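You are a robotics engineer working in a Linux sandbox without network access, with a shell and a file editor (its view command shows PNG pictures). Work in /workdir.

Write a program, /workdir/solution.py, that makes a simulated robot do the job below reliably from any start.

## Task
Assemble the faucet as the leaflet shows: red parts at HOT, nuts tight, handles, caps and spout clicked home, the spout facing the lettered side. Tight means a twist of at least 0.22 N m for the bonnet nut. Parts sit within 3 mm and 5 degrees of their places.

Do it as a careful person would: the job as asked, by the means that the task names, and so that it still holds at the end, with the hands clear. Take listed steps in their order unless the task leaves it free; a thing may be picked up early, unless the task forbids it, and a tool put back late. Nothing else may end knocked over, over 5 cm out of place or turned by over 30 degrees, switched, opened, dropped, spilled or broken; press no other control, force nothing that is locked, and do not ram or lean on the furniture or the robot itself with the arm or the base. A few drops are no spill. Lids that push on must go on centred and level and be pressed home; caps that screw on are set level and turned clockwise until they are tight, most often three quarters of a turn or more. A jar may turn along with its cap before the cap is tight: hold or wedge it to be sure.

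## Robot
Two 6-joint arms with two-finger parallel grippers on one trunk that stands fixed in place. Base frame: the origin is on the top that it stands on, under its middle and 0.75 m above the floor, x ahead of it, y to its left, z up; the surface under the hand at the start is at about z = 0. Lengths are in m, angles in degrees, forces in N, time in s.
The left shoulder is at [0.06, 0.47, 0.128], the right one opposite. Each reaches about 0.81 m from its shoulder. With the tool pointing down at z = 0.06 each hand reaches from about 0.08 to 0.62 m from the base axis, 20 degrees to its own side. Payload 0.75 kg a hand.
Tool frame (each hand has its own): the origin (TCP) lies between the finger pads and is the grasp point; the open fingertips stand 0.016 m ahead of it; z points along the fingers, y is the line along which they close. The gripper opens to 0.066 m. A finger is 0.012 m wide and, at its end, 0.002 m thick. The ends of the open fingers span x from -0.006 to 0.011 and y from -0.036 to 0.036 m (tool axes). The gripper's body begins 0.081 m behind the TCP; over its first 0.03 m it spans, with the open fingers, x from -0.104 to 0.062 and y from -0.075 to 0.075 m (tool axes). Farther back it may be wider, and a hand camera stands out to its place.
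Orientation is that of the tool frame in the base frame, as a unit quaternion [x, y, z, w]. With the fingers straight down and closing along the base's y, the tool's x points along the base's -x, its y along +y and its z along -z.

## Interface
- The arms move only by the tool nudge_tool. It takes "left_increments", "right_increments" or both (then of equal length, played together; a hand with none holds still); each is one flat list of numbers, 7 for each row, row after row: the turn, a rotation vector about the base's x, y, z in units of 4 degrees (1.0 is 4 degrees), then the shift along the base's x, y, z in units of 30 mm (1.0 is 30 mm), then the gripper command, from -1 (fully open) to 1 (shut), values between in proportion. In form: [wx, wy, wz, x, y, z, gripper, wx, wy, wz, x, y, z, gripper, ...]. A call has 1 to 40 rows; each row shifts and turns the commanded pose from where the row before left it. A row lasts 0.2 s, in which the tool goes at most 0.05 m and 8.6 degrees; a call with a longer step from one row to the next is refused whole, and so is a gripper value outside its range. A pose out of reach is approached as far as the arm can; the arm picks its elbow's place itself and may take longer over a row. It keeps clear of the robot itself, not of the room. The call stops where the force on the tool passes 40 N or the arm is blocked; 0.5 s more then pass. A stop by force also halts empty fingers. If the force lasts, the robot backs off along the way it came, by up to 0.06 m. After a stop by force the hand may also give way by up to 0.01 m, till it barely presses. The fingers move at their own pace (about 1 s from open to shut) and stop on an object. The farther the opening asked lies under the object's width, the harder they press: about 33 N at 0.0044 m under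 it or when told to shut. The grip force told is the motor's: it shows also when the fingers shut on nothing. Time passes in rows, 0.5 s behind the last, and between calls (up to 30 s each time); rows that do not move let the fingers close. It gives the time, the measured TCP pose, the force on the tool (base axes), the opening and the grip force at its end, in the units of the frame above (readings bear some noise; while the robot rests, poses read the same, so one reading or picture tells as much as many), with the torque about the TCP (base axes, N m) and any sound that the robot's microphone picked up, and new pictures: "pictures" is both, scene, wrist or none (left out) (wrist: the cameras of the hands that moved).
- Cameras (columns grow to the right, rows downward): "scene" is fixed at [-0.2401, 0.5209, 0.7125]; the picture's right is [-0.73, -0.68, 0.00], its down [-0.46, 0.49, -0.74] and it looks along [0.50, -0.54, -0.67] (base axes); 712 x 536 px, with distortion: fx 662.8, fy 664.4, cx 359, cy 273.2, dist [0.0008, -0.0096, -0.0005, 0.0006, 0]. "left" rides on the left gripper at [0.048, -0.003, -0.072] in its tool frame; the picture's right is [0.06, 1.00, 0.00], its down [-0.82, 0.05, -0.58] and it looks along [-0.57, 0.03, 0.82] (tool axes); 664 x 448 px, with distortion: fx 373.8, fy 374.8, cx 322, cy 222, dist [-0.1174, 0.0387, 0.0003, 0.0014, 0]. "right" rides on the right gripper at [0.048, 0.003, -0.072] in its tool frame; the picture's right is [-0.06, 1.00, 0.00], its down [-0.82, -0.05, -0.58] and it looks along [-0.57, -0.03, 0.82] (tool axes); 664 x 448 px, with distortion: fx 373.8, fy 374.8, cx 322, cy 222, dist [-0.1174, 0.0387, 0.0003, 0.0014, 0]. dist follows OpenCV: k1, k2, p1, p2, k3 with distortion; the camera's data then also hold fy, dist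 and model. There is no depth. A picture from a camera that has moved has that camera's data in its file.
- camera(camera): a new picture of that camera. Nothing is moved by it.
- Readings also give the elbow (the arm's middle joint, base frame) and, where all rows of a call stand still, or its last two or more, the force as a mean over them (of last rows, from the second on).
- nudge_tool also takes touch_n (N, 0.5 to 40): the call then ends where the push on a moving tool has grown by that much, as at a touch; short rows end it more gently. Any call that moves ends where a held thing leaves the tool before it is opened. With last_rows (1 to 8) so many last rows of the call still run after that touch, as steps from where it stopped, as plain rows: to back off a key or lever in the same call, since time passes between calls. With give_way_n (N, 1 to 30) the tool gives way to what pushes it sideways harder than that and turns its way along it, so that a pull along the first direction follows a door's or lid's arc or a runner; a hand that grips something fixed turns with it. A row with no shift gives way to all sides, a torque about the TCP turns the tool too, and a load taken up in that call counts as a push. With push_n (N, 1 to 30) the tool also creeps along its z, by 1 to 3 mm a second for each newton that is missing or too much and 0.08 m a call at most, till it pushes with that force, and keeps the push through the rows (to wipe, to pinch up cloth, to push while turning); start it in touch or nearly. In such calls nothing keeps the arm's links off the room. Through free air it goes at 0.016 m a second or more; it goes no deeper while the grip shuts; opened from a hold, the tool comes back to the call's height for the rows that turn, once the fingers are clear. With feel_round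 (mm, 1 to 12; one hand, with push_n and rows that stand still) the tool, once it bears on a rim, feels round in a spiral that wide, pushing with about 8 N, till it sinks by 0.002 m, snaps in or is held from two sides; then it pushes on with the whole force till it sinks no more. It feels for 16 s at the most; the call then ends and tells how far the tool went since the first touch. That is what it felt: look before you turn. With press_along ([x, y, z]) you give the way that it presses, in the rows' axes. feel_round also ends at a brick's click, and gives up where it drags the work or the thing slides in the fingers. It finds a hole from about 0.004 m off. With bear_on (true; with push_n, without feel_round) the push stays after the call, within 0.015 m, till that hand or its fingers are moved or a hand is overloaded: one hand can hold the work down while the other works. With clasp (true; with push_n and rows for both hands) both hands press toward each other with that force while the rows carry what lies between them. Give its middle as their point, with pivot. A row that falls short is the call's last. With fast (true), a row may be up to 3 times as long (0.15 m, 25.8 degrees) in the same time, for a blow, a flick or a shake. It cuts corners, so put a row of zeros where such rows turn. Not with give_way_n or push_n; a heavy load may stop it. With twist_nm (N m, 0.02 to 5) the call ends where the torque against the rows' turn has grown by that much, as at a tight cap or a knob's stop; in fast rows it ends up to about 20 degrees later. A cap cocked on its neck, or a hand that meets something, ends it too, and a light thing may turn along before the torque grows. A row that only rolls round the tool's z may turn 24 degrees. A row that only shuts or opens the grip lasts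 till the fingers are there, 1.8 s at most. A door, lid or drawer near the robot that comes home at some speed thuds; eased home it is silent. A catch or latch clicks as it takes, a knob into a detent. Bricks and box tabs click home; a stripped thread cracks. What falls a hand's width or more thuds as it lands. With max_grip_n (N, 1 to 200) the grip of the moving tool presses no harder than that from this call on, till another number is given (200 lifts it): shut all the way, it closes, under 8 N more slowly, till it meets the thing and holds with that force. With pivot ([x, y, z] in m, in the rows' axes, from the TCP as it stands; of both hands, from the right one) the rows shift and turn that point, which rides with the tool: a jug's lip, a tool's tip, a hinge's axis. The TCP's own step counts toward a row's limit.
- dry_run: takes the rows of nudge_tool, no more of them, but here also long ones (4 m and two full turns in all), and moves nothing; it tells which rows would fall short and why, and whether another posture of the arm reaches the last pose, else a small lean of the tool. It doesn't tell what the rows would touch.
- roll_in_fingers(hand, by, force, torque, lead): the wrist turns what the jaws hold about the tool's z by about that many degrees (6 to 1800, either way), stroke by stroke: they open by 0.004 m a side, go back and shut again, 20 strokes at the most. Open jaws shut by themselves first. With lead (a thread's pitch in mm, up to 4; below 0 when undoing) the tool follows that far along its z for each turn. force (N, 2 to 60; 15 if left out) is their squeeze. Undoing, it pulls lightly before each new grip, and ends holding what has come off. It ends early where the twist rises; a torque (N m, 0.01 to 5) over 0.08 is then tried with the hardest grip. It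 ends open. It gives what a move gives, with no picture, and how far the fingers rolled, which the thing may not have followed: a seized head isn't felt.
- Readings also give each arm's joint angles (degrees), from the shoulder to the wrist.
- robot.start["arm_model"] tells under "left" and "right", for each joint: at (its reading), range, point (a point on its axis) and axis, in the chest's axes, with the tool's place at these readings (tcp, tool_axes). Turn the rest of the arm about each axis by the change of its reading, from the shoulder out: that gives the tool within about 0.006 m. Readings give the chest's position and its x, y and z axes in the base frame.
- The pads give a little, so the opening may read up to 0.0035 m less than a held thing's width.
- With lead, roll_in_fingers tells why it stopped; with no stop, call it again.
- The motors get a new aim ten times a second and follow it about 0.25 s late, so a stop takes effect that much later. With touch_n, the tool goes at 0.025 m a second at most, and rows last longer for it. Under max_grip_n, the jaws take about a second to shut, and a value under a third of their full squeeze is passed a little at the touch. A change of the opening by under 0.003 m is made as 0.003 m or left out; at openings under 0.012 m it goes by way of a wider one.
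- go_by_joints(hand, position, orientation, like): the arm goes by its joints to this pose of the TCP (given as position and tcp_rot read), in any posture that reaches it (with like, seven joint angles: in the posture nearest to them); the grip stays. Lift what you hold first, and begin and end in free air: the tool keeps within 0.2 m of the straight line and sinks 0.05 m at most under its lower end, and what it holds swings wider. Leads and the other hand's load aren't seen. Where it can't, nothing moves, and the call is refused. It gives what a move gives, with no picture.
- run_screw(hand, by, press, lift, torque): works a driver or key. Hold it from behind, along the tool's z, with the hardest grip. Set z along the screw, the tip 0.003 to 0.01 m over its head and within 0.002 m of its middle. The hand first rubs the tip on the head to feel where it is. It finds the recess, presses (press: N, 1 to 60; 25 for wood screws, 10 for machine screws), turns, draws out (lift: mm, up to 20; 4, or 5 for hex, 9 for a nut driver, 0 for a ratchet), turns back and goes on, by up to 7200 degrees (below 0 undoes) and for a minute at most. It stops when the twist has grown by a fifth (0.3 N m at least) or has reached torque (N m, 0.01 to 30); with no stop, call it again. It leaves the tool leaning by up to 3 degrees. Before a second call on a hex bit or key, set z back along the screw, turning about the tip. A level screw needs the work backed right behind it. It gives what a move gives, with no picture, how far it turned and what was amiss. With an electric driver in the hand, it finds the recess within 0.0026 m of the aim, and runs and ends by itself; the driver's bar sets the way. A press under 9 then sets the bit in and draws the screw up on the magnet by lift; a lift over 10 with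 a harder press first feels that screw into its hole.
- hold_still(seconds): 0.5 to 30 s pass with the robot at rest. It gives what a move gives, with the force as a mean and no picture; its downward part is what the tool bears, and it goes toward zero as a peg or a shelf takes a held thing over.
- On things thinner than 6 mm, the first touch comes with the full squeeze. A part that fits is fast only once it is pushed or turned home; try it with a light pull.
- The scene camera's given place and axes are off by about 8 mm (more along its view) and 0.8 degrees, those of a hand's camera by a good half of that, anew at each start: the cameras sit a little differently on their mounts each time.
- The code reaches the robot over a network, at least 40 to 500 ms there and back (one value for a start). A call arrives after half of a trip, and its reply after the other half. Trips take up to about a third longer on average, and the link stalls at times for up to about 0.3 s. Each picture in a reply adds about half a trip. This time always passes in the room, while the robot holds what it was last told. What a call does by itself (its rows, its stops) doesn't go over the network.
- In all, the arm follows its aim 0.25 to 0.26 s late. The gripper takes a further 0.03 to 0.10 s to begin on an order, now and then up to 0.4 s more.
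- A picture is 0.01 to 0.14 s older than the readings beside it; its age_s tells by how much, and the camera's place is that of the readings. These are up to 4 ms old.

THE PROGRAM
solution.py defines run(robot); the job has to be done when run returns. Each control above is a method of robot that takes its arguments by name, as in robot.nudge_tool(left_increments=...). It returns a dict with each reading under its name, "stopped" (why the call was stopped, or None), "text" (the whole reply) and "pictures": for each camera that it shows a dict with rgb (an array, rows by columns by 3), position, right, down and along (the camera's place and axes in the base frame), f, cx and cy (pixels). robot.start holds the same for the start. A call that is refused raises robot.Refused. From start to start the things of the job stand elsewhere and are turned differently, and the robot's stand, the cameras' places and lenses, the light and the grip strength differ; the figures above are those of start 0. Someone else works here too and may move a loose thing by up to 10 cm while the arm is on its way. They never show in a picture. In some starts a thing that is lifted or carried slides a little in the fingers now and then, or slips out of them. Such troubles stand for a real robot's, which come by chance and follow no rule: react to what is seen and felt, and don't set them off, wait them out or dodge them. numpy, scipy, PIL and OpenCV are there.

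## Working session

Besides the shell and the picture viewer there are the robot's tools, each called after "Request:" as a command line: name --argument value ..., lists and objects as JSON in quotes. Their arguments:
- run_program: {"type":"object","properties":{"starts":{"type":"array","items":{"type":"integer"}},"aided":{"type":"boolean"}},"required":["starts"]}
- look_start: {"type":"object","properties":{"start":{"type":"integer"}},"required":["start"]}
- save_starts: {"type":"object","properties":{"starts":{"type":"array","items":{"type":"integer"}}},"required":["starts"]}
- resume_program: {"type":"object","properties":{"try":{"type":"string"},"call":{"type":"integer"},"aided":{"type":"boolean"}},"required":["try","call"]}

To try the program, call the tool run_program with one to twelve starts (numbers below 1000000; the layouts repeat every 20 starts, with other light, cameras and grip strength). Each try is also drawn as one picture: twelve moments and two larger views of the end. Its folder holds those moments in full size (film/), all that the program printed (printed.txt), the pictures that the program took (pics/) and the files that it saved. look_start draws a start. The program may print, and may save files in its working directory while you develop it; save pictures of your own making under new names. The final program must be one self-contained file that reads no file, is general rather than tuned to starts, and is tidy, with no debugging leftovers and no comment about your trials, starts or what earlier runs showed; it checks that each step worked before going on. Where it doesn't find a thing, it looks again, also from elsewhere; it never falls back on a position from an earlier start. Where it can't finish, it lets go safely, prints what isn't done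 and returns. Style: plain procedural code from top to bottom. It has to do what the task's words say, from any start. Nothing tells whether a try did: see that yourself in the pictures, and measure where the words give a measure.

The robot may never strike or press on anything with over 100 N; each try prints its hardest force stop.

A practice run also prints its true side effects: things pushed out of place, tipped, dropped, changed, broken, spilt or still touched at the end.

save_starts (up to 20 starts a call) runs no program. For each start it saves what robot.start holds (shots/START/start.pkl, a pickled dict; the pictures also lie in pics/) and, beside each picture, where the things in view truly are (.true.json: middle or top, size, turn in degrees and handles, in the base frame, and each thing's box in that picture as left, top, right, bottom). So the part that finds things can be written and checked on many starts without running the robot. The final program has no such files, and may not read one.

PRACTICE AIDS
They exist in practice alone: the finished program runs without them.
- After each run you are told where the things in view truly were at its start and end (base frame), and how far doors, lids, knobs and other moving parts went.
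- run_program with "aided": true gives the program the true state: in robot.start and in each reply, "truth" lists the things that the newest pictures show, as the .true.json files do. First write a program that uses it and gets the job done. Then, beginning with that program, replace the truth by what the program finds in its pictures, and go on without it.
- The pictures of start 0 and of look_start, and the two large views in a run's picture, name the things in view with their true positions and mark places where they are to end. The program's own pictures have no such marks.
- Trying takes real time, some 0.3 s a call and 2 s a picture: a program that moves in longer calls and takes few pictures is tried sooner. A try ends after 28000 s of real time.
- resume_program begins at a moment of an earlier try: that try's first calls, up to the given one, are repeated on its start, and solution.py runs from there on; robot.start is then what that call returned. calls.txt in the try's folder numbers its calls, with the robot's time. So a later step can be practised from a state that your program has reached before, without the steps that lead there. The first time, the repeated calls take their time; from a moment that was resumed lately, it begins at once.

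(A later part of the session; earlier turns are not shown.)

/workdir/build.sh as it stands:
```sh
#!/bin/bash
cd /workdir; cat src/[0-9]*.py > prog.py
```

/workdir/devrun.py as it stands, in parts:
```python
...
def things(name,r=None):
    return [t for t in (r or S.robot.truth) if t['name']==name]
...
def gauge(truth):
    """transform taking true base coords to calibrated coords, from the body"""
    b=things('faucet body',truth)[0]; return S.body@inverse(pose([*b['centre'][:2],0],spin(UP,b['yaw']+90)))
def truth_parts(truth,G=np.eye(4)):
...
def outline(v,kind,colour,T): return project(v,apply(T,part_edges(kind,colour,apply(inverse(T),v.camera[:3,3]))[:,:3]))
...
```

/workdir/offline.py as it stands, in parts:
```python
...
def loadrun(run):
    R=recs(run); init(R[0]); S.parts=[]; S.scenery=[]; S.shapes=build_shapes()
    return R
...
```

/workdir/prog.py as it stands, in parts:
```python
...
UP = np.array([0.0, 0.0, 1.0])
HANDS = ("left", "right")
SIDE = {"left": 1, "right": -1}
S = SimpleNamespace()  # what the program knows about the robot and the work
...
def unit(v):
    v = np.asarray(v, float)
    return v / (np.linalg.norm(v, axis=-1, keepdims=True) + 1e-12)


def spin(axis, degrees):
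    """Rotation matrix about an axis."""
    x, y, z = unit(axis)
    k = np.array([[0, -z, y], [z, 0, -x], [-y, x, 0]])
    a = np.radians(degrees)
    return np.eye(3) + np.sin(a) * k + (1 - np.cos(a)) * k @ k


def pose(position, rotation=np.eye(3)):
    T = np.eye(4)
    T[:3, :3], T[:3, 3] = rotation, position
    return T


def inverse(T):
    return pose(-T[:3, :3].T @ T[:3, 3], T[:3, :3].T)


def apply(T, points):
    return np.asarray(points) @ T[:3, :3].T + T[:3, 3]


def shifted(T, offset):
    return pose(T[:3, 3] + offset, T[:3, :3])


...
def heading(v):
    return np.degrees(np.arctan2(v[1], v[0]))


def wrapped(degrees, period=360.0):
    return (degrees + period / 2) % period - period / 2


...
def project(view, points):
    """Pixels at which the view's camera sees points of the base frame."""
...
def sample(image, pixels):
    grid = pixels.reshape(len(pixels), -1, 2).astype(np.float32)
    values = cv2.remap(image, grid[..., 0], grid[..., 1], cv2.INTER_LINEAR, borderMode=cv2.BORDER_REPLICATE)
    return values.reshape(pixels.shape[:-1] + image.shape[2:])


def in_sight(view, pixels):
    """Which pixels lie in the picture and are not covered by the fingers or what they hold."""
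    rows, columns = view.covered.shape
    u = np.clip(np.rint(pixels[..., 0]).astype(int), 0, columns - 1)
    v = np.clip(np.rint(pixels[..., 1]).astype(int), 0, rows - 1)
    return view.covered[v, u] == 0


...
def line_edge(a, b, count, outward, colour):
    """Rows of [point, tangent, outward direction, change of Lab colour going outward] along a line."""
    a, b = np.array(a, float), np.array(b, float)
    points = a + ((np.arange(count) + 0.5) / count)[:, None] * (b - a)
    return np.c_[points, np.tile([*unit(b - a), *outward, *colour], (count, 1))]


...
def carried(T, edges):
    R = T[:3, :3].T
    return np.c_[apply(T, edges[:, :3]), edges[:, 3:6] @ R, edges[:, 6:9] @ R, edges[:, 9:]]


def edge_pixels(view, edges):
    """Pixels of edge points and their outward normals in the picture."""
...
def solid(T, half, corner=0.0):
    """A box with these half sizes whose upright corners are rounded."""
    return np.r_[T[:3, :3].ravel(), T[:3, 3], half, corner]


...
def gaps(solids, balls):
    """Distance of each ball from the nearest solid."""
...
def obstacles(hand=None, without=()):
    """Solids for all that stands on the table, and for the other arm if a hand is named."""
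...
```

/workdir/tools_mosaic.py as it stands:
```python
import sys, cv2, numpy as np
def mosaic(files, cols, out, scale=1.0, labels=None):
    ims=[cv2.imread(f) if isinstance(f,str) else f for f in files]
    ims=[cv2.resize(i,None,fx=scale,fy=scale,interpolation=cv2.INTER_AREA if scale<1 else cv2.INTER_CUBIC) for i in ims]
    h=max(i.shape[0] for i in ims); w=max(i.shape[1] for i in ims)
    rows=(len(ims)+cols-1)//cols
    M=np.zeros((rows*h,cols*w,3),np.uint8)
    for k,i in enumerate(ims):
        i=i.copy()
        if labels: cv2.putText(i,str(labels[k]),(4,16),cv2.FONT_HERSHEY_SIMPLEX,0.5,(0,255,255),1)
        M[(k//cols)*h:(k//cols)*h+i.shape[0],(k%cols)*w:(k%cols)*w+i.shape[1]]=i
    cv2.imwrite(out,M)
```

View /workdir/tmp/a.png

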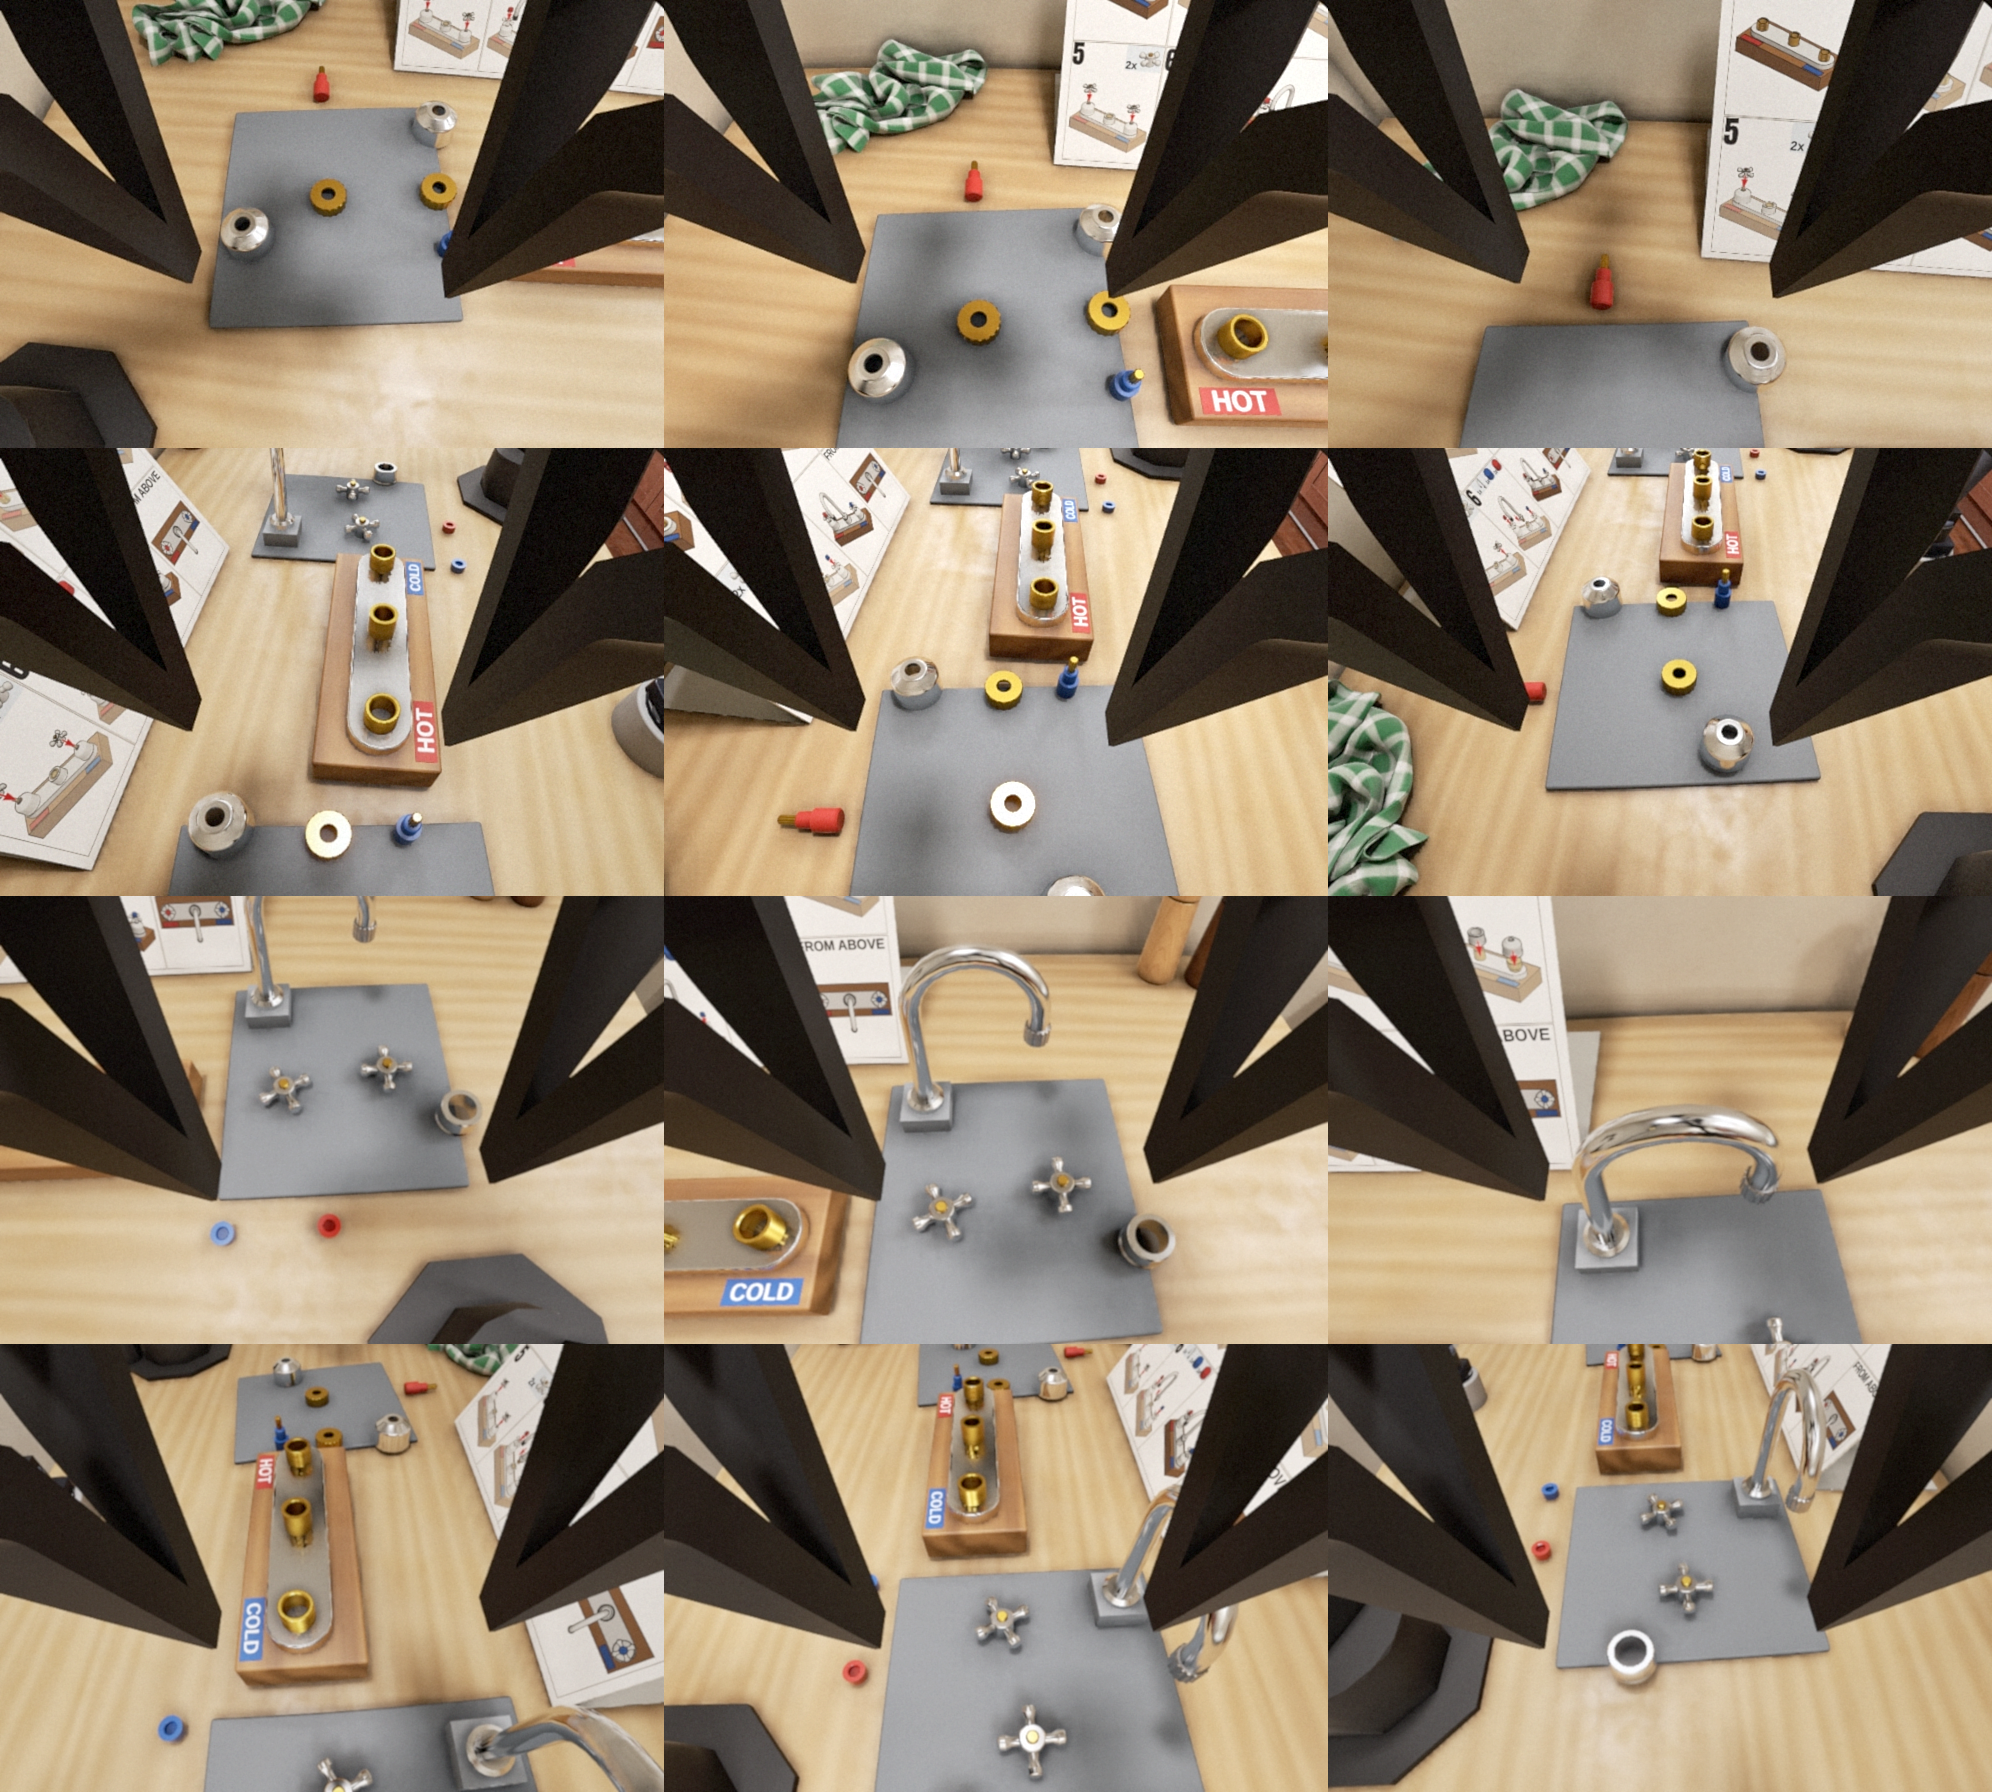

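```bash
cd /workdir; cat > tmp/t.py <<'EOF'
import json,glob,numpy as np
AB={'hot valve':'Vr','cold valve':'Vb','bonnet nut':'N','bell cover':'B','spout sleeve':'S','cross handle':'H','hot index cap':'Cr','cold index cap':'Cb','gooseneck spout':'Sp','faucet body':'body'}
for s in range(20):
    T={}
    for f in glob.glob(f'shots/{s}/pics/*.true.json'):
        j=json.load(open(f)); j=j if isinstance(j,list) else j.get('things',j)
        for t in j:
            if t['name'] in AB and 'centre' in t: T[(t['name'],tuple(np.round(t['centre'],3)))]=t
    o=[]
    for (n,c),t in sorted(T.items(),key=lambda x:list(AB).index(x[0][0])):
        tl=t.get('tilt',0) or 0
        o.append(f"{AB[n]}({c[0]*100:.0f},{c[1]*100:.0f}{'' if tl<3 else ',t%d'%tl})")
    print(s,' '.join(o))
j=json.load(open('shots/3/pics/000_scene.true.json')); j=j if isinstance(j,list) else j.get('things',j)
print(sorted({t['name'] for t in j}))
EOF
python3 - < tmp/t.py
```

```text
0 Vr(35,22) Vb(18,18) N(28,16) N(28,24) B(42,17) B(16,32,t18) S(21,-39) H(27,-21) H(32,-38) Cr(17,-30) Cb(15,-24) Sp(39,-28,t3) body(26,-2)
1 Vr(45,31) Vb(42,5,t90) N(36,20) N(32,29) B(47,24) B(27,14) S(22,-45) H(36,-29) H(33,-44) Cr(23,-38) Cb(28,-28) Sp(44,-35,t3) body(31,-7)
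2 Vr(43,24) Vb(36,22) N(36,13) N(33,30) B(22,19) B(26,28) S(22,-33,t16) H(35,-30) H(36,-44) Cr(28,-33) Cb(24,-25) Sp(45,-33,t3) body(31,-7)
3 Vr(50,26,t90) Vb(28,11) N(35,12) N(33,24) B(28,31) B(43,12) S(30,-48) H(34,-30) H(35,-41) Cb(20,-25,t180) Sp(45,-33,t3) body(31,-7)
4 Vr(36,15) Vb(47,21) N(31,23) N(30,32) B(43,15) B(41,22) S(22,-38,t17) H(31,-30) H(38,-39) Cr(27,-38) Cb(21,-33,t30) Sp(45,-35,t3) body(32,-7)
5 Vr(24,17) Vb(37,7) N(32,20) N(23,26) B(42,29,t15) B(41,16) S(22,-53) H(28,-36) H(30,-44) Cr(20,-41) Cb(20,-36) Sp(39,-39,t3) body(28,-11)
6 Vr(33,41) Vb(42,33) N(31,24) N(33,29) B(44,45) B(24,39) S(29,-39) H(36,-22) H(35,-31) Cr(20,-22,t180) Cb(28,-21) Sp(44,-27,t3) body(32,4)
7 Vr(25,35) Vb(41,29) N(35,29) N(35,36) B(43,22) B(34,43) S(20,-38,t19) H(33,-19) H(34,-29) Cr(27,-23) Cb(21,-16) Sp(43,-24,t3) body(31,3)
8 Vr(33,28) Vb(42,30) N(36,13) N(36,20) B(27,26) B(24,18) S(23,-48,t16) H(30,-28) H(36,-48) Cr(28,-39) Cb(23,-30,t37) Sp(46,-35,t3) body(31,-7)
9 Vr(37,25) Vb(39,18) N(30,18) N(36,34) B(46,12) B(21,28,t16) S(27,-46) H(30,-28) H(35,-44) Cr(26,-34) Cb(19,-25,t180) Sp(43,-35,t3) body(31,-7)
10 Vr(39,21) Vb(52,19,t90) N(36,11) N(29,21) B(29,12) B(39,30) H(37,-28) H(35,-47) Cr(27,-38) Cb(22,-28) Sp(44,-33,t3) body(31,-7)
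11 Vr(34,4,t35) Vb(24,24) N(31,10) N(34,24) B(41,7) B(24,7) S(20,-53,t14) H(37,-36) H(36,-48) Cr(30,-42) Cb(22,-34) Sp(44,-38,t3) body(31,-12)
12 Vr(44,24) Vb(24,28) N(33,11) N(33,28) B(42,11) B(40,32) H(33,-29) H(34,-40) Cb(24,-24) Sp(42,-33,t3) body(31,-7)
13 Vr(28,27) Vb(42,32) N(31,15) N(38,23) B(22,26) B(32,33) S(21,-32,t16) H(37,-35) H(37,-47) Cr(26,-42) Cb(30,-27) Sp(44,-33,t3) body(31,-7)
14 Vr(24,11) Vb(30,8,t38) N(31,17) N(34,30) B(23,25) S(37,-49) H(37,-30) H(38,-41) Cr(23,-36) Cb(28,-31) Sp(45,-34,t3) body(31,-7)
15 Vr(40,11) Vb(26,3,t33) N(35,10) N(35,19) B(24,27) B(44,22,t15) S(25,-52) H(31,-33) H(28,-43) Cr(18,-40) Sp(39,-41,t3) body(26,-12)
16 Vr(32,13) Vb(27,20) N(32,8) N(25,26) B(42,5,t12) B(34,26) S(15,-32,t15) H(28,-35) H(25,-51) Cb(20,-32) Sp(39,-39,t3) body(28,-11)
17 Vr(53,17,t90) Vb(30,26) N(42,20) N(34,32) B(26,14) B(44,30) S(22,-48) H(32,-30) H(34,-44) Cr(22,-31) Sp(41,-34,t3) body(31,-7)
18 Vr(26,28) Vb(34,22) N(38,15) N(39,32) B(26,18) B(32,29) S(25,-44) H(33,-31) H(33,-47) Cr(26,-34) Cb(20,-28,t34) Sp(43,-34,t3) body(31,-7)
19 Vr(44,34) Vb(23,34) N(32,22) N(34,41) B(40,25) B(49,29,t14) S(41,-37) H(35,-20) H(35,-29) Cr(18,-26,t180) Cb(22,-16) Sp(44,-24,t3) body(31,3)
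['bell cover', 'bonnet nut', 'cold index cap', 'cold valve', 'cross handle', 'faucet body', 'faucet leaflet', 'faucet trim board', 'faucet valve board', 'gooseneck spout', 'hot valve', 'spout sleeve']
```

```bash
cd /workdir; cat > src/60_find.py <<'EOF'
# ---------------------------------------------------------------- finding things on the table

BOARD = np.array([0.12, 0.13, 0.004])  # half sizes of a parts board
LEAFLET = (0.21, 0.277, 17.0)  # half width, length up its face, lean


def square_grid(reach, step):
    ticks = np.arange(-reach, reach + step / 2, step)
    return np.array([[x, y, 0.0] for x in ticks for y in ticks])


def scan(views, outline, poses, offsets, gap):
    """Slide an outline, in each of its poses, over the views; gives (score, pose) pairs, the best first."""
    results = []
    for T in poses:
        total, count, size = np.zeros(len(offsets)), np.zeros(len(offsets)), 1
        for view in views:
            edges = carried(T, outline(apply(inverse(T), view.camera[:3, 3])))
            pixels, step = project(view, edges[:, None, :3] + offsets), gap * edge_pixels(view, edges)[1][:, None]
            across, along = (sample(view.lab, pixels + d) - sample(view.lab, pixels - d) for d in (step, step[..., ::-1] * [-1, 1]))
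            colour, seen, size = edges[:, None, 9:], in_sight(view, pixels), len(edges)
            strength = np.where(colour.any(2), (across * colour).sum(2), np.linalg.norm(across, axis=2))
            total += (np.clip((strength - np.linalg.norm(along, axis=2)) / 8, 0, 1) * seen).sum(0)
            count += seen.sum(0)
        score = total / (count + 0.3 * size)
        results.append((score.max(), shifted(T, offsets[score.argmax()])))
    return sorted(results, key=lambda result: -result[0])


def find_outline(views, edges, guess, reach):
    """The pose of a large thing that stands within reach of the guess, and how well it fits."""
    for turn, reach, step, gap in ((24, reach, 0.008, 5), (4, 0.012, 0.002, 2)):
        poses = [guess @ pose([0, 0, 0], spin(UP, yaw)) for yaw in np.linspace(-turn, turn, 13)]
        score, guess = scan(views, lambda eye: edges, poses, square_grid(reach, step), gap)[0]
    return score, guess


def find_scenery(views):
    """Solids for the two boards and the leaflet."""
    x, y, z = BOARD
    corners = np.array([[x, y, 2 * z], [-x, y, 2 * z], [-x, -y, 2 * z], [x, -y, 2 * z]])
    rim = np.concatenate([line_edge(a, b, 12, unit((a + b) * [1, 1, 0]), (0, 0, 0.7))
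                          for a, b in zip(corners, np.roll(corners, -1, 0))])
    out = []
    for hand in HANDS:
        own = [view for view in views if view.hand == hand]
        out.append(find_outline(own, rim, S.body @ pose([0.02, 0.3 * SIDE[hand], 0]), 0.1))
    half, length, lean = LEAFLET
    face = pose([0, 0, 0], spin([0, 1, 0], lean))
    rim = [line_edge((0, -half, 0), (0, half, 0), 24, (0, 0, -1), (-0.4, 0, 0.6))]
    rim += [line_edge((0, side * half, 0), (0, side * half, 0.15), 12, (0, side, 0), (-0.4, 0, 0.6)) for side in (1, -1)]
    out.append(find_outline(views, carried(face, np.concatenate(rim)), S.body @ pose([0.2, 0.02, 0]), 0.14))
    return out
EOF
./build.sh; cat > tmp/t.py <<'EOF'
from offline import *
from devrun import gauge
def load(run):
    R=loadrun(run); D=[d for d in R if d['tag']=='survey']; V=[view(d) for d in D]
    T={}
    for d in R:
        for t in d.get('truth') or []:
            if 'centre' in t: T[(t['name'],tuple(np.round(t['centre'],2)))]=t
    return V,list(T.values())
for s in (1,3,4,5,8,11,15,16,19):
    V,T=load(f'022_start{s}'); G=gauge(T); t0=time.time(); out=find_scenery(V); dt=time.time()-t0
    line=f'{s} {dt:.1f}s '
    for (sc,P),n in zip(out,('faucet valve board','faucet trim board','faucet leaflet')):
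        t=things(n,T)[0]; F=G@pose([*t['centre'][:2],0],spin(UP,t['yaw']+90))
        if 'leaf' in n: F=F@pose([-0.0965,0,0])
        line+=f" | {sc:.2f} {(P[:2,3]-F[:2,3])*1e3} {wrapped(heading(P[:3,0])-heading(F[:3,0]),90):.1f}"
    print(line)
print(things('faucet valve board',T),things('faucet trim board',T),things('faucet leaflet',T))
EOF
python3 - < tmp/t.py
```

```text
1 2.7s  | 0.42 [-11.03  10.93] 0.0 | 0.45 [  8.03 -13.1 ] 0.3 | 0.74 [5.56 1.25] -0.3
3 2.7s  | 0.42 [10.   -7.99] 0.3 | 0.45 [11.96 -9.9 ] 0.0 | 0.70 [5.42 0.7 ] 0.7
4 2.6s  | 0.45 [-10.41  11.58] 0.7 | 0.49 [ 11.34 -10.33] 0.3 | 0.66 [ 4.49 -0.21] -0.0
5 2.7s  | 0.37 [11.23 10.11] 0.0 | 0.49 [  7.54 -12.33] 0.3 | 0.63 [ 2.95 -0.01] -0.3
8 2.7s  | 0.47 [ 7.06 12.09] 0.0 | 0.45 [  7.01 -11.8 ] 0.3 | 0.65 [2.91 0.04] 0.7
11 2.7s  | 0.39 [10.04 -9.95] 0.3 | 0.46 [ 12.93 -11.9 ] 0.0 | 0.70 [ 4.13 -1.63] 0.3
15 2.6s  | 0.38 [ 7.1  12.15] 0.0 | 0.44 [  9.05 -12.8 ] -0.3 | 0.61 [ 5.17 -0.75] 0.0
16 2.7s  | 0.48 [10.62 12.6 ] -0.3 | 0.45 [ 13.25 -12.67] 0.3 | 0.71 [6.29 0.21] 0.0
19 2.8s  | 0.43 [ 8.97 11.95] 0.0 | 0.47 [  8.01 -12.05] 0.0 | 0.64 [4.25 0.29] -0.3
[{'name': 'faucet valve board', 'centre': [0.345, 0.32, 0.004], 'size': [0.24, 0.26, 0.008], 'yaw': -90.0, 'tilt': 0, 'foot_top_z': [0.0, 0.008]}] [{'name': 'faucet trim board', 'centre': [0.346, -0.266, 0.015], 'size': [0.24, 0.26, 0.03], 'yaw': -90.0, 'tilt': 0, 'foot_top_z': [0.0, 0.03]}] [{'name': 'faucet leaflet', 'centre': [0.614, -0.022, 0.133], 'size': [0.42, 0.193, 0.265], 'yaw': -91.0, 'tilt': 0, 'foot_top_z': [0.0, 0.265]}]
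```

```bash
cd /workdir; sed -i 's/BOARD = np.array(\[0.12, 0.13, 0.004\])/BOARD = np.array([0.13, 0.12, 0.004])/' src/60_find.py; ./build.sh
cat >> offline.py <<'EOF'
from devrun import gauge
def load(run):
    R=loadrun(run); D=[d for d in R if d['tag']=='survey']; V=[view(d) for d in D]
    T={}
    for d in R:
        for t in d.get('truth') or []:
            if 'centre' in t: T[(t['name'],tuple(np.round(t['centre'],2)))]=t
    return V,list(T.values())
EOF
cat > tmp/t.py <<'EOF'
from offline import *
for s in (1,3,4,5,8,11,15,16,19):
    V,T=load(f'022_start{s}'); G=gauge(T); t0=time.time(); out=find_scenery(V); dt=time.time()-t0
    line=f'{s} {dt:.1f}s '
    for (sc,P),n in zip(out,('faucet valve board','faucet trim board','faucet leaflet')):
        t=things(n,T)[0]; F=G@pose([*t['centre'][:2],0],spin(UP,t['yaw']+90))
        if 'leaf' in n: F=F@pose([-0.0965,0,0])
        line+=f" | {sc:.2f} {(P[:2,3]-F[:2,3])*1e3} {wrapped(heading(P[:3,0])-heading(F[:3,0]),90):.1f}"
    sp=[p for p in truth_parts(T,G) if p.kind=='spout'][0]
    print(line, (inverse(out[1][1])@sp.pose)[:3,3]*1e3)
EOF
python3 - < tmp/t.py
```

```text
1 2.7s  | 0.74 [-1.03  0.93] 0.0 | 0.73 [ 0.03 -1.1 ] -0.3 | 0.74 [5.56 1.25] -0.3 [89.28 71.23  9.  ]
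3 2.8s  | 0.69 [0.   0.01] 0.3 | 0.81 [-0.04  0.1 ] 0.0 | 0.70 [5.42 0.7 ] 0.7 [89.04 71.4   9.  ]
4 2.8s  | 0.80 [-2.41  1.58] 0.7 | 0.68 [ 1.34 -0.33] 0.3 | 0.66 [ 4.49 -0.21] -0.0 [88.74 70.73  9.  ]
5 2.7s  | 0.50 [1.23 2.11] 0.0 | 0.72 [-0.46 -0.33] 0.3 | 0.63 [ 2.95 -0.01] -0.3 [91.45 70.89  9.  ]
8 2.7s  | 0.71 [-4.94  2.09] 0.0 | 0.71 [-0.99 -1.8 ] -0.3 | 0.65 [2.91 0.04] 0.7 [90.28 73.61  9.  ]
11 2.8s  | 0.73 [0.04 0.05] 0.3 | 0.76 [ 2.93 -1.9 ] 0.0 | 0.70 [ 4.13 -1.63] 0.3 [87.05 73.38  9.  ]
15 2.7s  | 0.55 [-0.9   2.15] 0.0 | 0.69 [ 1.05 -0.8 ] -0.3 | 0.61 [ 5.17 -0.75] 0.0 [88.37 71.48  9.  ]
16 2.8s  | 0.67 [2.62 0.6 ] -0.3 | 0.66 [ 3.25 -2.67] 0.3 | 0.71 [6.29 0.21] 0.0 [87.33 73.67  9.  ]
19 2.7s  | 0.62 [ 0.97 -0.05] 0.0 | 0.72 [-1.99 -0.05] 0.0 | 0.64 [4.25 0.29] -0.3 [91.99 71.55  9.  ]
```

```bash
cd /workdir; python3 - <<'EOF'
import re
s=open('src/60_find.py').read()
i=s.index('def find_scenery')
s=s[:i]+'''def find_scenery(views):
    """Place the two boards, the spout's holder and the leaflet."""
    x, y, z = BOARD
    corners = np.array([[x, y, 2 * z], [-x, y, 2 * z], [-x, -y, 2 * z], [x, -y, 2 * z]])
    rim = np.concatenate([line_edge(a, b, 12, unit((a + b) * [1, 1, 0]), (0, 0, 0.7))
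                          for a, b in zip(corners, np.roll(corners, -1, 0))])
    boards = [find_outline([view for view in views if view.hand == hand], rim,
                           S.body @ pose([0.02, 0.3 * SIDE[hand], 0]), 0.1) for hand in HANDS]
    half, length, lean = LEAFLET
    face = pose([0, 0, 0], spin([0, 1, 0], lean))
    rim = [line_edge((0, -half, 0), (0, half, 0), 24, (0, 0, -1), (-0.4, 0, 0.6))]
    rim += [line_edge((0, side * half, 0), (0, side * half, 0.15), 12, (0, side, 0), (-0.4, 0, 0.6)) for side in (1, -1)]
    leaflet = find_outline(views, carried(face, np.concatenate(rim)), S.body @ pose([0.2, 0.02, 0]), 0.14)
    S.boards = [solid(T @ pose(z * UP), BOARD) for _, T in boards]
    S.holder = boards[1][1] @ pose(HOLDER)
    S.scenery = [solid(S.holder @ pose(0.015 * UP), [0.023, 0.023, 0.015]),
                 solid(leaflet[1] @ face @ pose([0.045, 0, length / 2]), [0.05, half + 0.003, length / 2 + 0.02])]
    return min(score for score, _ in boards + [leaflet])


def oddness(view):
    """How far each pixel stands out from its surroundings: as red, as blue, and in any way."""
    packed = np.clip(view.lab * [2, 1, 1] + [0, 128, 128], 0, 255).astype(np.uint8)
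    around = (cv2.medianBlur(packed, 81) - np.float32([0, 128, 128])) / np.float32([2, 1, 1])
    a, b = view.lab[..., 1], view.lab[..., 2]
    maps = np.dstack([(a - 0.5 * b - 10) / 12, (-b - 6) / 10, (np.linalg.norm(view.lab - around, axis=2) - 6) / 14])
    return cv2.GaussianBlur(np.clip(maps, 0, 1).astype(np.float32), (0, 0), 2.0)


def open_views(views, point, solids):
    """The views in which a point shows with nothing large in front of it, the nearest first."""
    views = [view for view in views if in_sight(view, project(view, point + square_grid(0.008, 0.016))).all()
             and gaps(solids, np.c_[np.linspace(point, view.camera[:3, 3], 40)[3:], np.zeros(37)]).min() > 0]
    return sorted(views, key=lambda view: np.linalg.norm(view.camera[:3, 3] - point))


def candidates(views, solids):
    """Places on the table that stand out in the views, each with its colour, the strongest first."""
    x, y = np.mgrid[0.02:0.66:0.004, -0.68:0.68:0.004]
    points = np.dstack([x, y, 0 * x + 0.018])
    total, count = np.zeros(x.shape + (3,)), np.zeros(x.shape)
    for view in views:
        pixels = project(view, points)
        distance = np.linalg.norm(points - view.camera[:3, 3], axis=2)
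        ahead = (points - view.camera[:3, 3]) @ view.camera[:3, 2] > 0.6 * distance
        weight = in_sight(view, pixels) * ahead * (0.35 / np.maximum(distance, 0.3)) ** 4
        total += sample(oddness(view), pixels) * weight[..., None]
        count += weight
    free = gaps(solids, np.c_[points.reshape(-1, 3), np.zeros(x.size)]).reshape(x.shape) > 0.004
    found = []
    for k, (colour, blur) in enumerate((("red", 1.2), ("blue", 1.2), (None, 3.0))):
        level = cv2.GaussianBlur(total[..., k] / (count + 0.2) * free, (0, 0), blur)
        peaks = (level == cv2.dilate(level, np.ones((11, 11)))) & (level > 0.12)
        found += sorted(((level[i, j], colour, points[i, j]) for i, j in np.argwhere(peaks)), key=lambda c: -c[0])[:30]
    return found
'''
s=s.replace("LEAFLET = (","HOLDER = np.array([0.0895, 0.072, 0.0])  # where the spout stands on the trim board\nLEAFLET = (")
open('src/60_find.py','w').write(s)
EOF
./build.sh
cat > tmp/t.py <<'EOF'
from offline import *
import pickle
ims=[]
for s in (1,3,4,5,8,11,15,16,19):
    V,T=load(f'022_start{s}'); G=gauge(T); find_scenery(V); t0=time.time()
    pickle.dump((S.boards,S.holder,S.scenery),open(f'tmp/scen{s}.pkl','wb'))
    C=candidates(V,obstacles()); dt=time.time()-t0
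    TP=truth_parts(T,G); line=f'{s} {dt:.1f}s n={[sum(c[1]==k for c in C) for k in ("red","blue",None)]} '
    used=set()
    for p in TP:
        if p.kind=='spout': continue
        cs=[(np.linalg.norm((c[2]-p.centre)[:2]),i) for i,c in enumerate(C) if c[1]==p.colour]; d,i=min(cs); used.add(i)
        line+=f"{p.kind[0]}{(p.colour or ' ')[0].strip()}:{d*1e3:.0f}/{C[i][0]:.2f} "
    print(line); print('    other',[(round(c[0],2),c[1] and c[1][0],*(c[2][:2]*100).round().astype(int).tolist()) for i,c in enumerate(C) if i not in used and c[0]>0.2])
EOF
python3 - < tmp/t.py | sed 's/np.float64//g; s/None, //g'
```

```text
1 0.5s n=[4, 2, 30] vr:4/0.80 b:17/0.61 vb:16/0.85 b:3/0.62 s:6/0.64 n:1/0.77 h:4/0.58 cr:2/0.72 n:1/0.78 h:2/0.62 cb:1/0.80 
    other [((0.69), 'r', 42, 6), ((0.35), 'r', 28, -28), ((0.69), 66, 31), ((0.66), 46, 31), ((0.66), 56, 42), ((0.65), 66, 37), ((0.64), 58, 38), ((0.61), 50, -30), ((0.61), 42, 7), ((0.53), 23, -38), ((0.48), 35, -23), ((0.48), 66, 19), ((0.45), 47, -26), ((0.43), 66, -20), ((0.43), 28, -28), ((0.42), 55, -42), ((0.39), 52, 6), ((0.38), 52, 15), ((0.38), 33, 35), ((0.36), 51, -22), ((0.36), 46, 12), ((0.36), 45, -49), ((0.34), 66, -26), ((0.32), 66, -14), ((0.31), 47, -42)]
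3 0.4s n=[4, 2, 30] vr:15/0.85 b:10/0.77 vb:2/0.77 b:13/0.53 s:3/0.70 n:1/0.79 h:2/0.60 n:1/0.78 h:5/0.63 cb:3/0.72 cr:5/0.73 
    other [((0.6), 'r', 20, -25), ((0.55), 'r', 28, 11), ((0.69), 50, -26), ((0.68), 29, 10), ((0.68), 64, 38), ((0.67), 66, 31), ((0.67), 59, 36), ((0.67), 56, 43), ((0.65), 49, 26), ((0.46), 20, -34), ((0.43), 56, -40), ((0.43), 34, -23), ((0.42), 20, -25), ((0.42), 52, 10), ((0.42), 59, -27), ((0.4), 44, 35), ((0.37), 21, 33), ((0.37), 66, -27), ((0.37), 66, 18), ((0.36), 66, -16), ((0.35), 55, -32), ((0.35), 66, -22), ((0.33), 23, -46), ((0.32), 49, -38), ((0.32), 6, 3)]
4 0.4s n=[4, 2, 30] vr:2/0.64 b:8/0.60 vb:2/0.79 b:7/0.65 s:5/0.49 n:3/0.77 h:2/0.58 cr:3/0.73 n:4/0.76 h:2/0.58 cb:5/0.74 
    other [((0.59), 'r', 21, -33), ((0.56), 'r', 46, 21), ((0.67), 58, 37), ((0.63), 55, 43), ((0.63), 63, 32), ((0.6), 46, 21), ((0.59), 62, 39), ((0.53), 45, -26), ((0.5), 66, -29), ((0.5), 48, -30), ((0.49), 65, 14), ((0.48), 36, 15), ((0.47), 29, 9), ((0.45), 21, -33), ((0.43), 26, -38), ((0.42), 49, -45), ((0.42), 49, 12), ((0.41), 50, 7), ((0.4), 64, -14), ((0.33), 44, 34), ((0.31), 22, 33), ((0.31), 31, -22), ((0.29), 38, -25), ((0.27), 25, -51), ((0.27), 66, -58)]
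5 0.4s n=[6, 3, 30] vr:3/0.66 b:8/0.54 vb:3/0.75 b:19/0.52 s:5/0.61 n:2/0.78 h:2/0.55 cr:1/0.73 n:2/0.71 h:2/0.59 cb:1/0.82 
    other [((0.48), 'r', 20, -36), ((0.47), 'r', 37, 7), ((0.42), 'r', 62, 0), ((0.25), 'r', 61, -10), ((0.48), 'b', 62, 0), ((0.66), 60, 34), ((0.62), 58, 27), ((0.62), 52, 38), ((0.61), 38, 7), ((0.6), 54, 32), ((0.57), 66, 29), ((0.57), 16, -40), ((0.55), 44, -34), ((0.54), 43, 19), ((0.47), 24, 17), ((0.47), 33, 4), ((0.44), 20, -41), ((0.43), 62, 43), ((0.43), 49, -47), ((0.43), 40, -30), ((0.42), 20, -36), ((0.38), 62, 0), ((0.37), 42, -45), ((0.37), 66, -2), ((0.36), 25, -27), ((0.35), 29, -27), ((0.34), 44, -50), ((0.34), 7, -2)]
8 0.4s n=[4, 2, 30] vr:2/0.56 b:2/0.67 vb:5/0.79 b:5/0.54 s:3/0.74 n:2/0.78 h:1/0.57 cr:2/0.71 n:5/0.76 h:2/0.64 cb:2/0.79 
    other [((0.56), 'r', 24, -30), ((0.51), 'r', 42, 30), ((0.66), 66, 32), ((0.64), 51, -33), ((0.63), 66, 37), ((0.62), 51, -27), ((0.62), 58, 42), ((0.61), 59, 40), ((0.56), 66, -34), ((0.53), 43, 30), ((0.48), 24, -30), ((0.48), 34, 28), ((0.43), 28, -38), ((0.38), 66, 5), ((0.38), 31, -22), ((0.37), 47, 34), ((0.37), 36, -22), ((0.36), 66, 10), ((0.36), 59, -43), ((0.36), 48, -49), ((0.34), 47, 11), ((0.32), 49, -42), ((0.32), 35, 35), ((0.31), 24, 11), ((0.29), 6, 4)]
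11 0.4s n=[4, 7, 30] vr:6/0.81 b:12/0.60 vb:3/0.85 b:3/0.59 s:1/0.71 n:1/0.79 h:3/0.60 cr:1/0.79 n:2/0.77 h:5/0.65 cb:4/0.86 
    other [((0.7), 'r', 23, 24), ((0.66), 'r', 22, -34), ((0.7), 33, 4), ((0.67), 62, 27), ((0.64), 58, 34), ((0.64), 56, 38), ((0.63), 63, 33), ((0.62), 48, -34), ((0.55), 66, 18), ((0.51), 22, -34), ((0.5), 45, 7), ((0.49), 47, 13), ((0.49), 23, 24), ((0.48), 29, -42), ((0.42), 34, -28), ((0.41), 50, 0), ((0.41), 45, -52), ((0.4), 44, 29), ((0.39), 53, -46), ((0.39), 66, -17), ((0.38), 34, 30), ((0.38), 64, -21), ((0.36), 66, -27), ((0.36), 47, -44), ((0.34), 20, 16)]
15 0.4s n=[4, 2, 30] vr:2/0.69 b:4/0.58 vb:7/0.81 b:2/0.55 s:4/0.66 n:2/0.77 h:3/0.59 cr:2/0.74 n:5/0.77 h:2/0.55 cb:2/0.82 
    other [((0.78), 'r', 27, 4), ((0.61), 'r', 22, -31), ((0.73), 46, -37), ((0.69), 27, 4), ((0.67), 17, -40), ((0.64), 59, 33), ((0.63), 55, 32), ((0.62), 41, 11), ((0.62), 52, 38), ((0.6), 60, 26), ((0.58), 62, 24), ((0.55), 64, -39), ((0.49), 22, -31), ((0.48), 64, 0), ((0.45), 26, -28), ((0.44), 48, -22), ((0.4), 2, -6), ((0.38), 42, -54), ((0.37), 42, -48), ((0.37), 50, -48), ((0.36), 16, -53), ((0.35), 49, 2), ((0.34), 62, -32), ((0.33), 62, 5), ((0.33), 2, 6)]
16 0.4s n=[4, 2, 30] vr:5/0.75 b:28/0.60 vb:4/0.76 b:6/0.69 s:3/0.51 n:2/0.78 h:3/0.52 n:7/0.78 h:6/0.62 cb:5/0.83 cr:7/0.74 
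    other [((0.56), 'r', 21, -32), ((0.43), 'r', 28, 20), ((0.71), 58, 27), ((0.68), 51, 39), ((0.67), 66, 28), ((0.66), 62, 24), ((0.65), 59, 34), ((0.62), 54, 33), ((0.6), 16, -40), ((0.57), 61, 14), ((0.56), 44, -36), ((0.52), 32, 14), ((0.51), 66, 12), ((0.47), 40, -30), ((0.47), 17, -52), ((0.46), 28, 20), ((0.46), 20, -32), ((0.44), 2, -6), ((0.43), 21, 5), ((0.43), 22, -38), ((0.4), 63, -30), ((0.4), 41, 28), ((0.37), 32, -27), ((0.36), 62, -26), ((0.36), 66, -15)]
19 0.4s n=[4, 2, 30] vr:2/0.81 b:5/0.59 vb:1/0.80 b:10/0.53 s:1/0.66 n:1/0.79 h:4/0.60 cr:3/0.69 n:5/0.79 h:4/0.56 cb:2/0.76 
    other [((0.42), 'r', 23, 33), ((0.36), 'r', 23, -16), ((0.73), 49, -22), ((0.69), 64, 48), ((0.66), 66, 42), ((0.66), 57, 53), ((0.65), 59, 47), ((0.58), 46, 35), ((0.58), 23, 34), ((0.57), 66, -24), ((0.54), 48, 31), ((0.49), 23, -16), ((0.41), 36, -13), ((0.41), 19, -26), ((0.38), 66, 20), ((0.37), 46, 43), ((0.36), 54, -31), ((0.36), 46, 22), ((0.35), 66, 16), ((0.34), 22, 42), ((0.33), 16, 41), ((0.32), 51, -9), ((0.31), 66, -17), ((0.29), 66, -48), ((0.28), 52, 17)]
```

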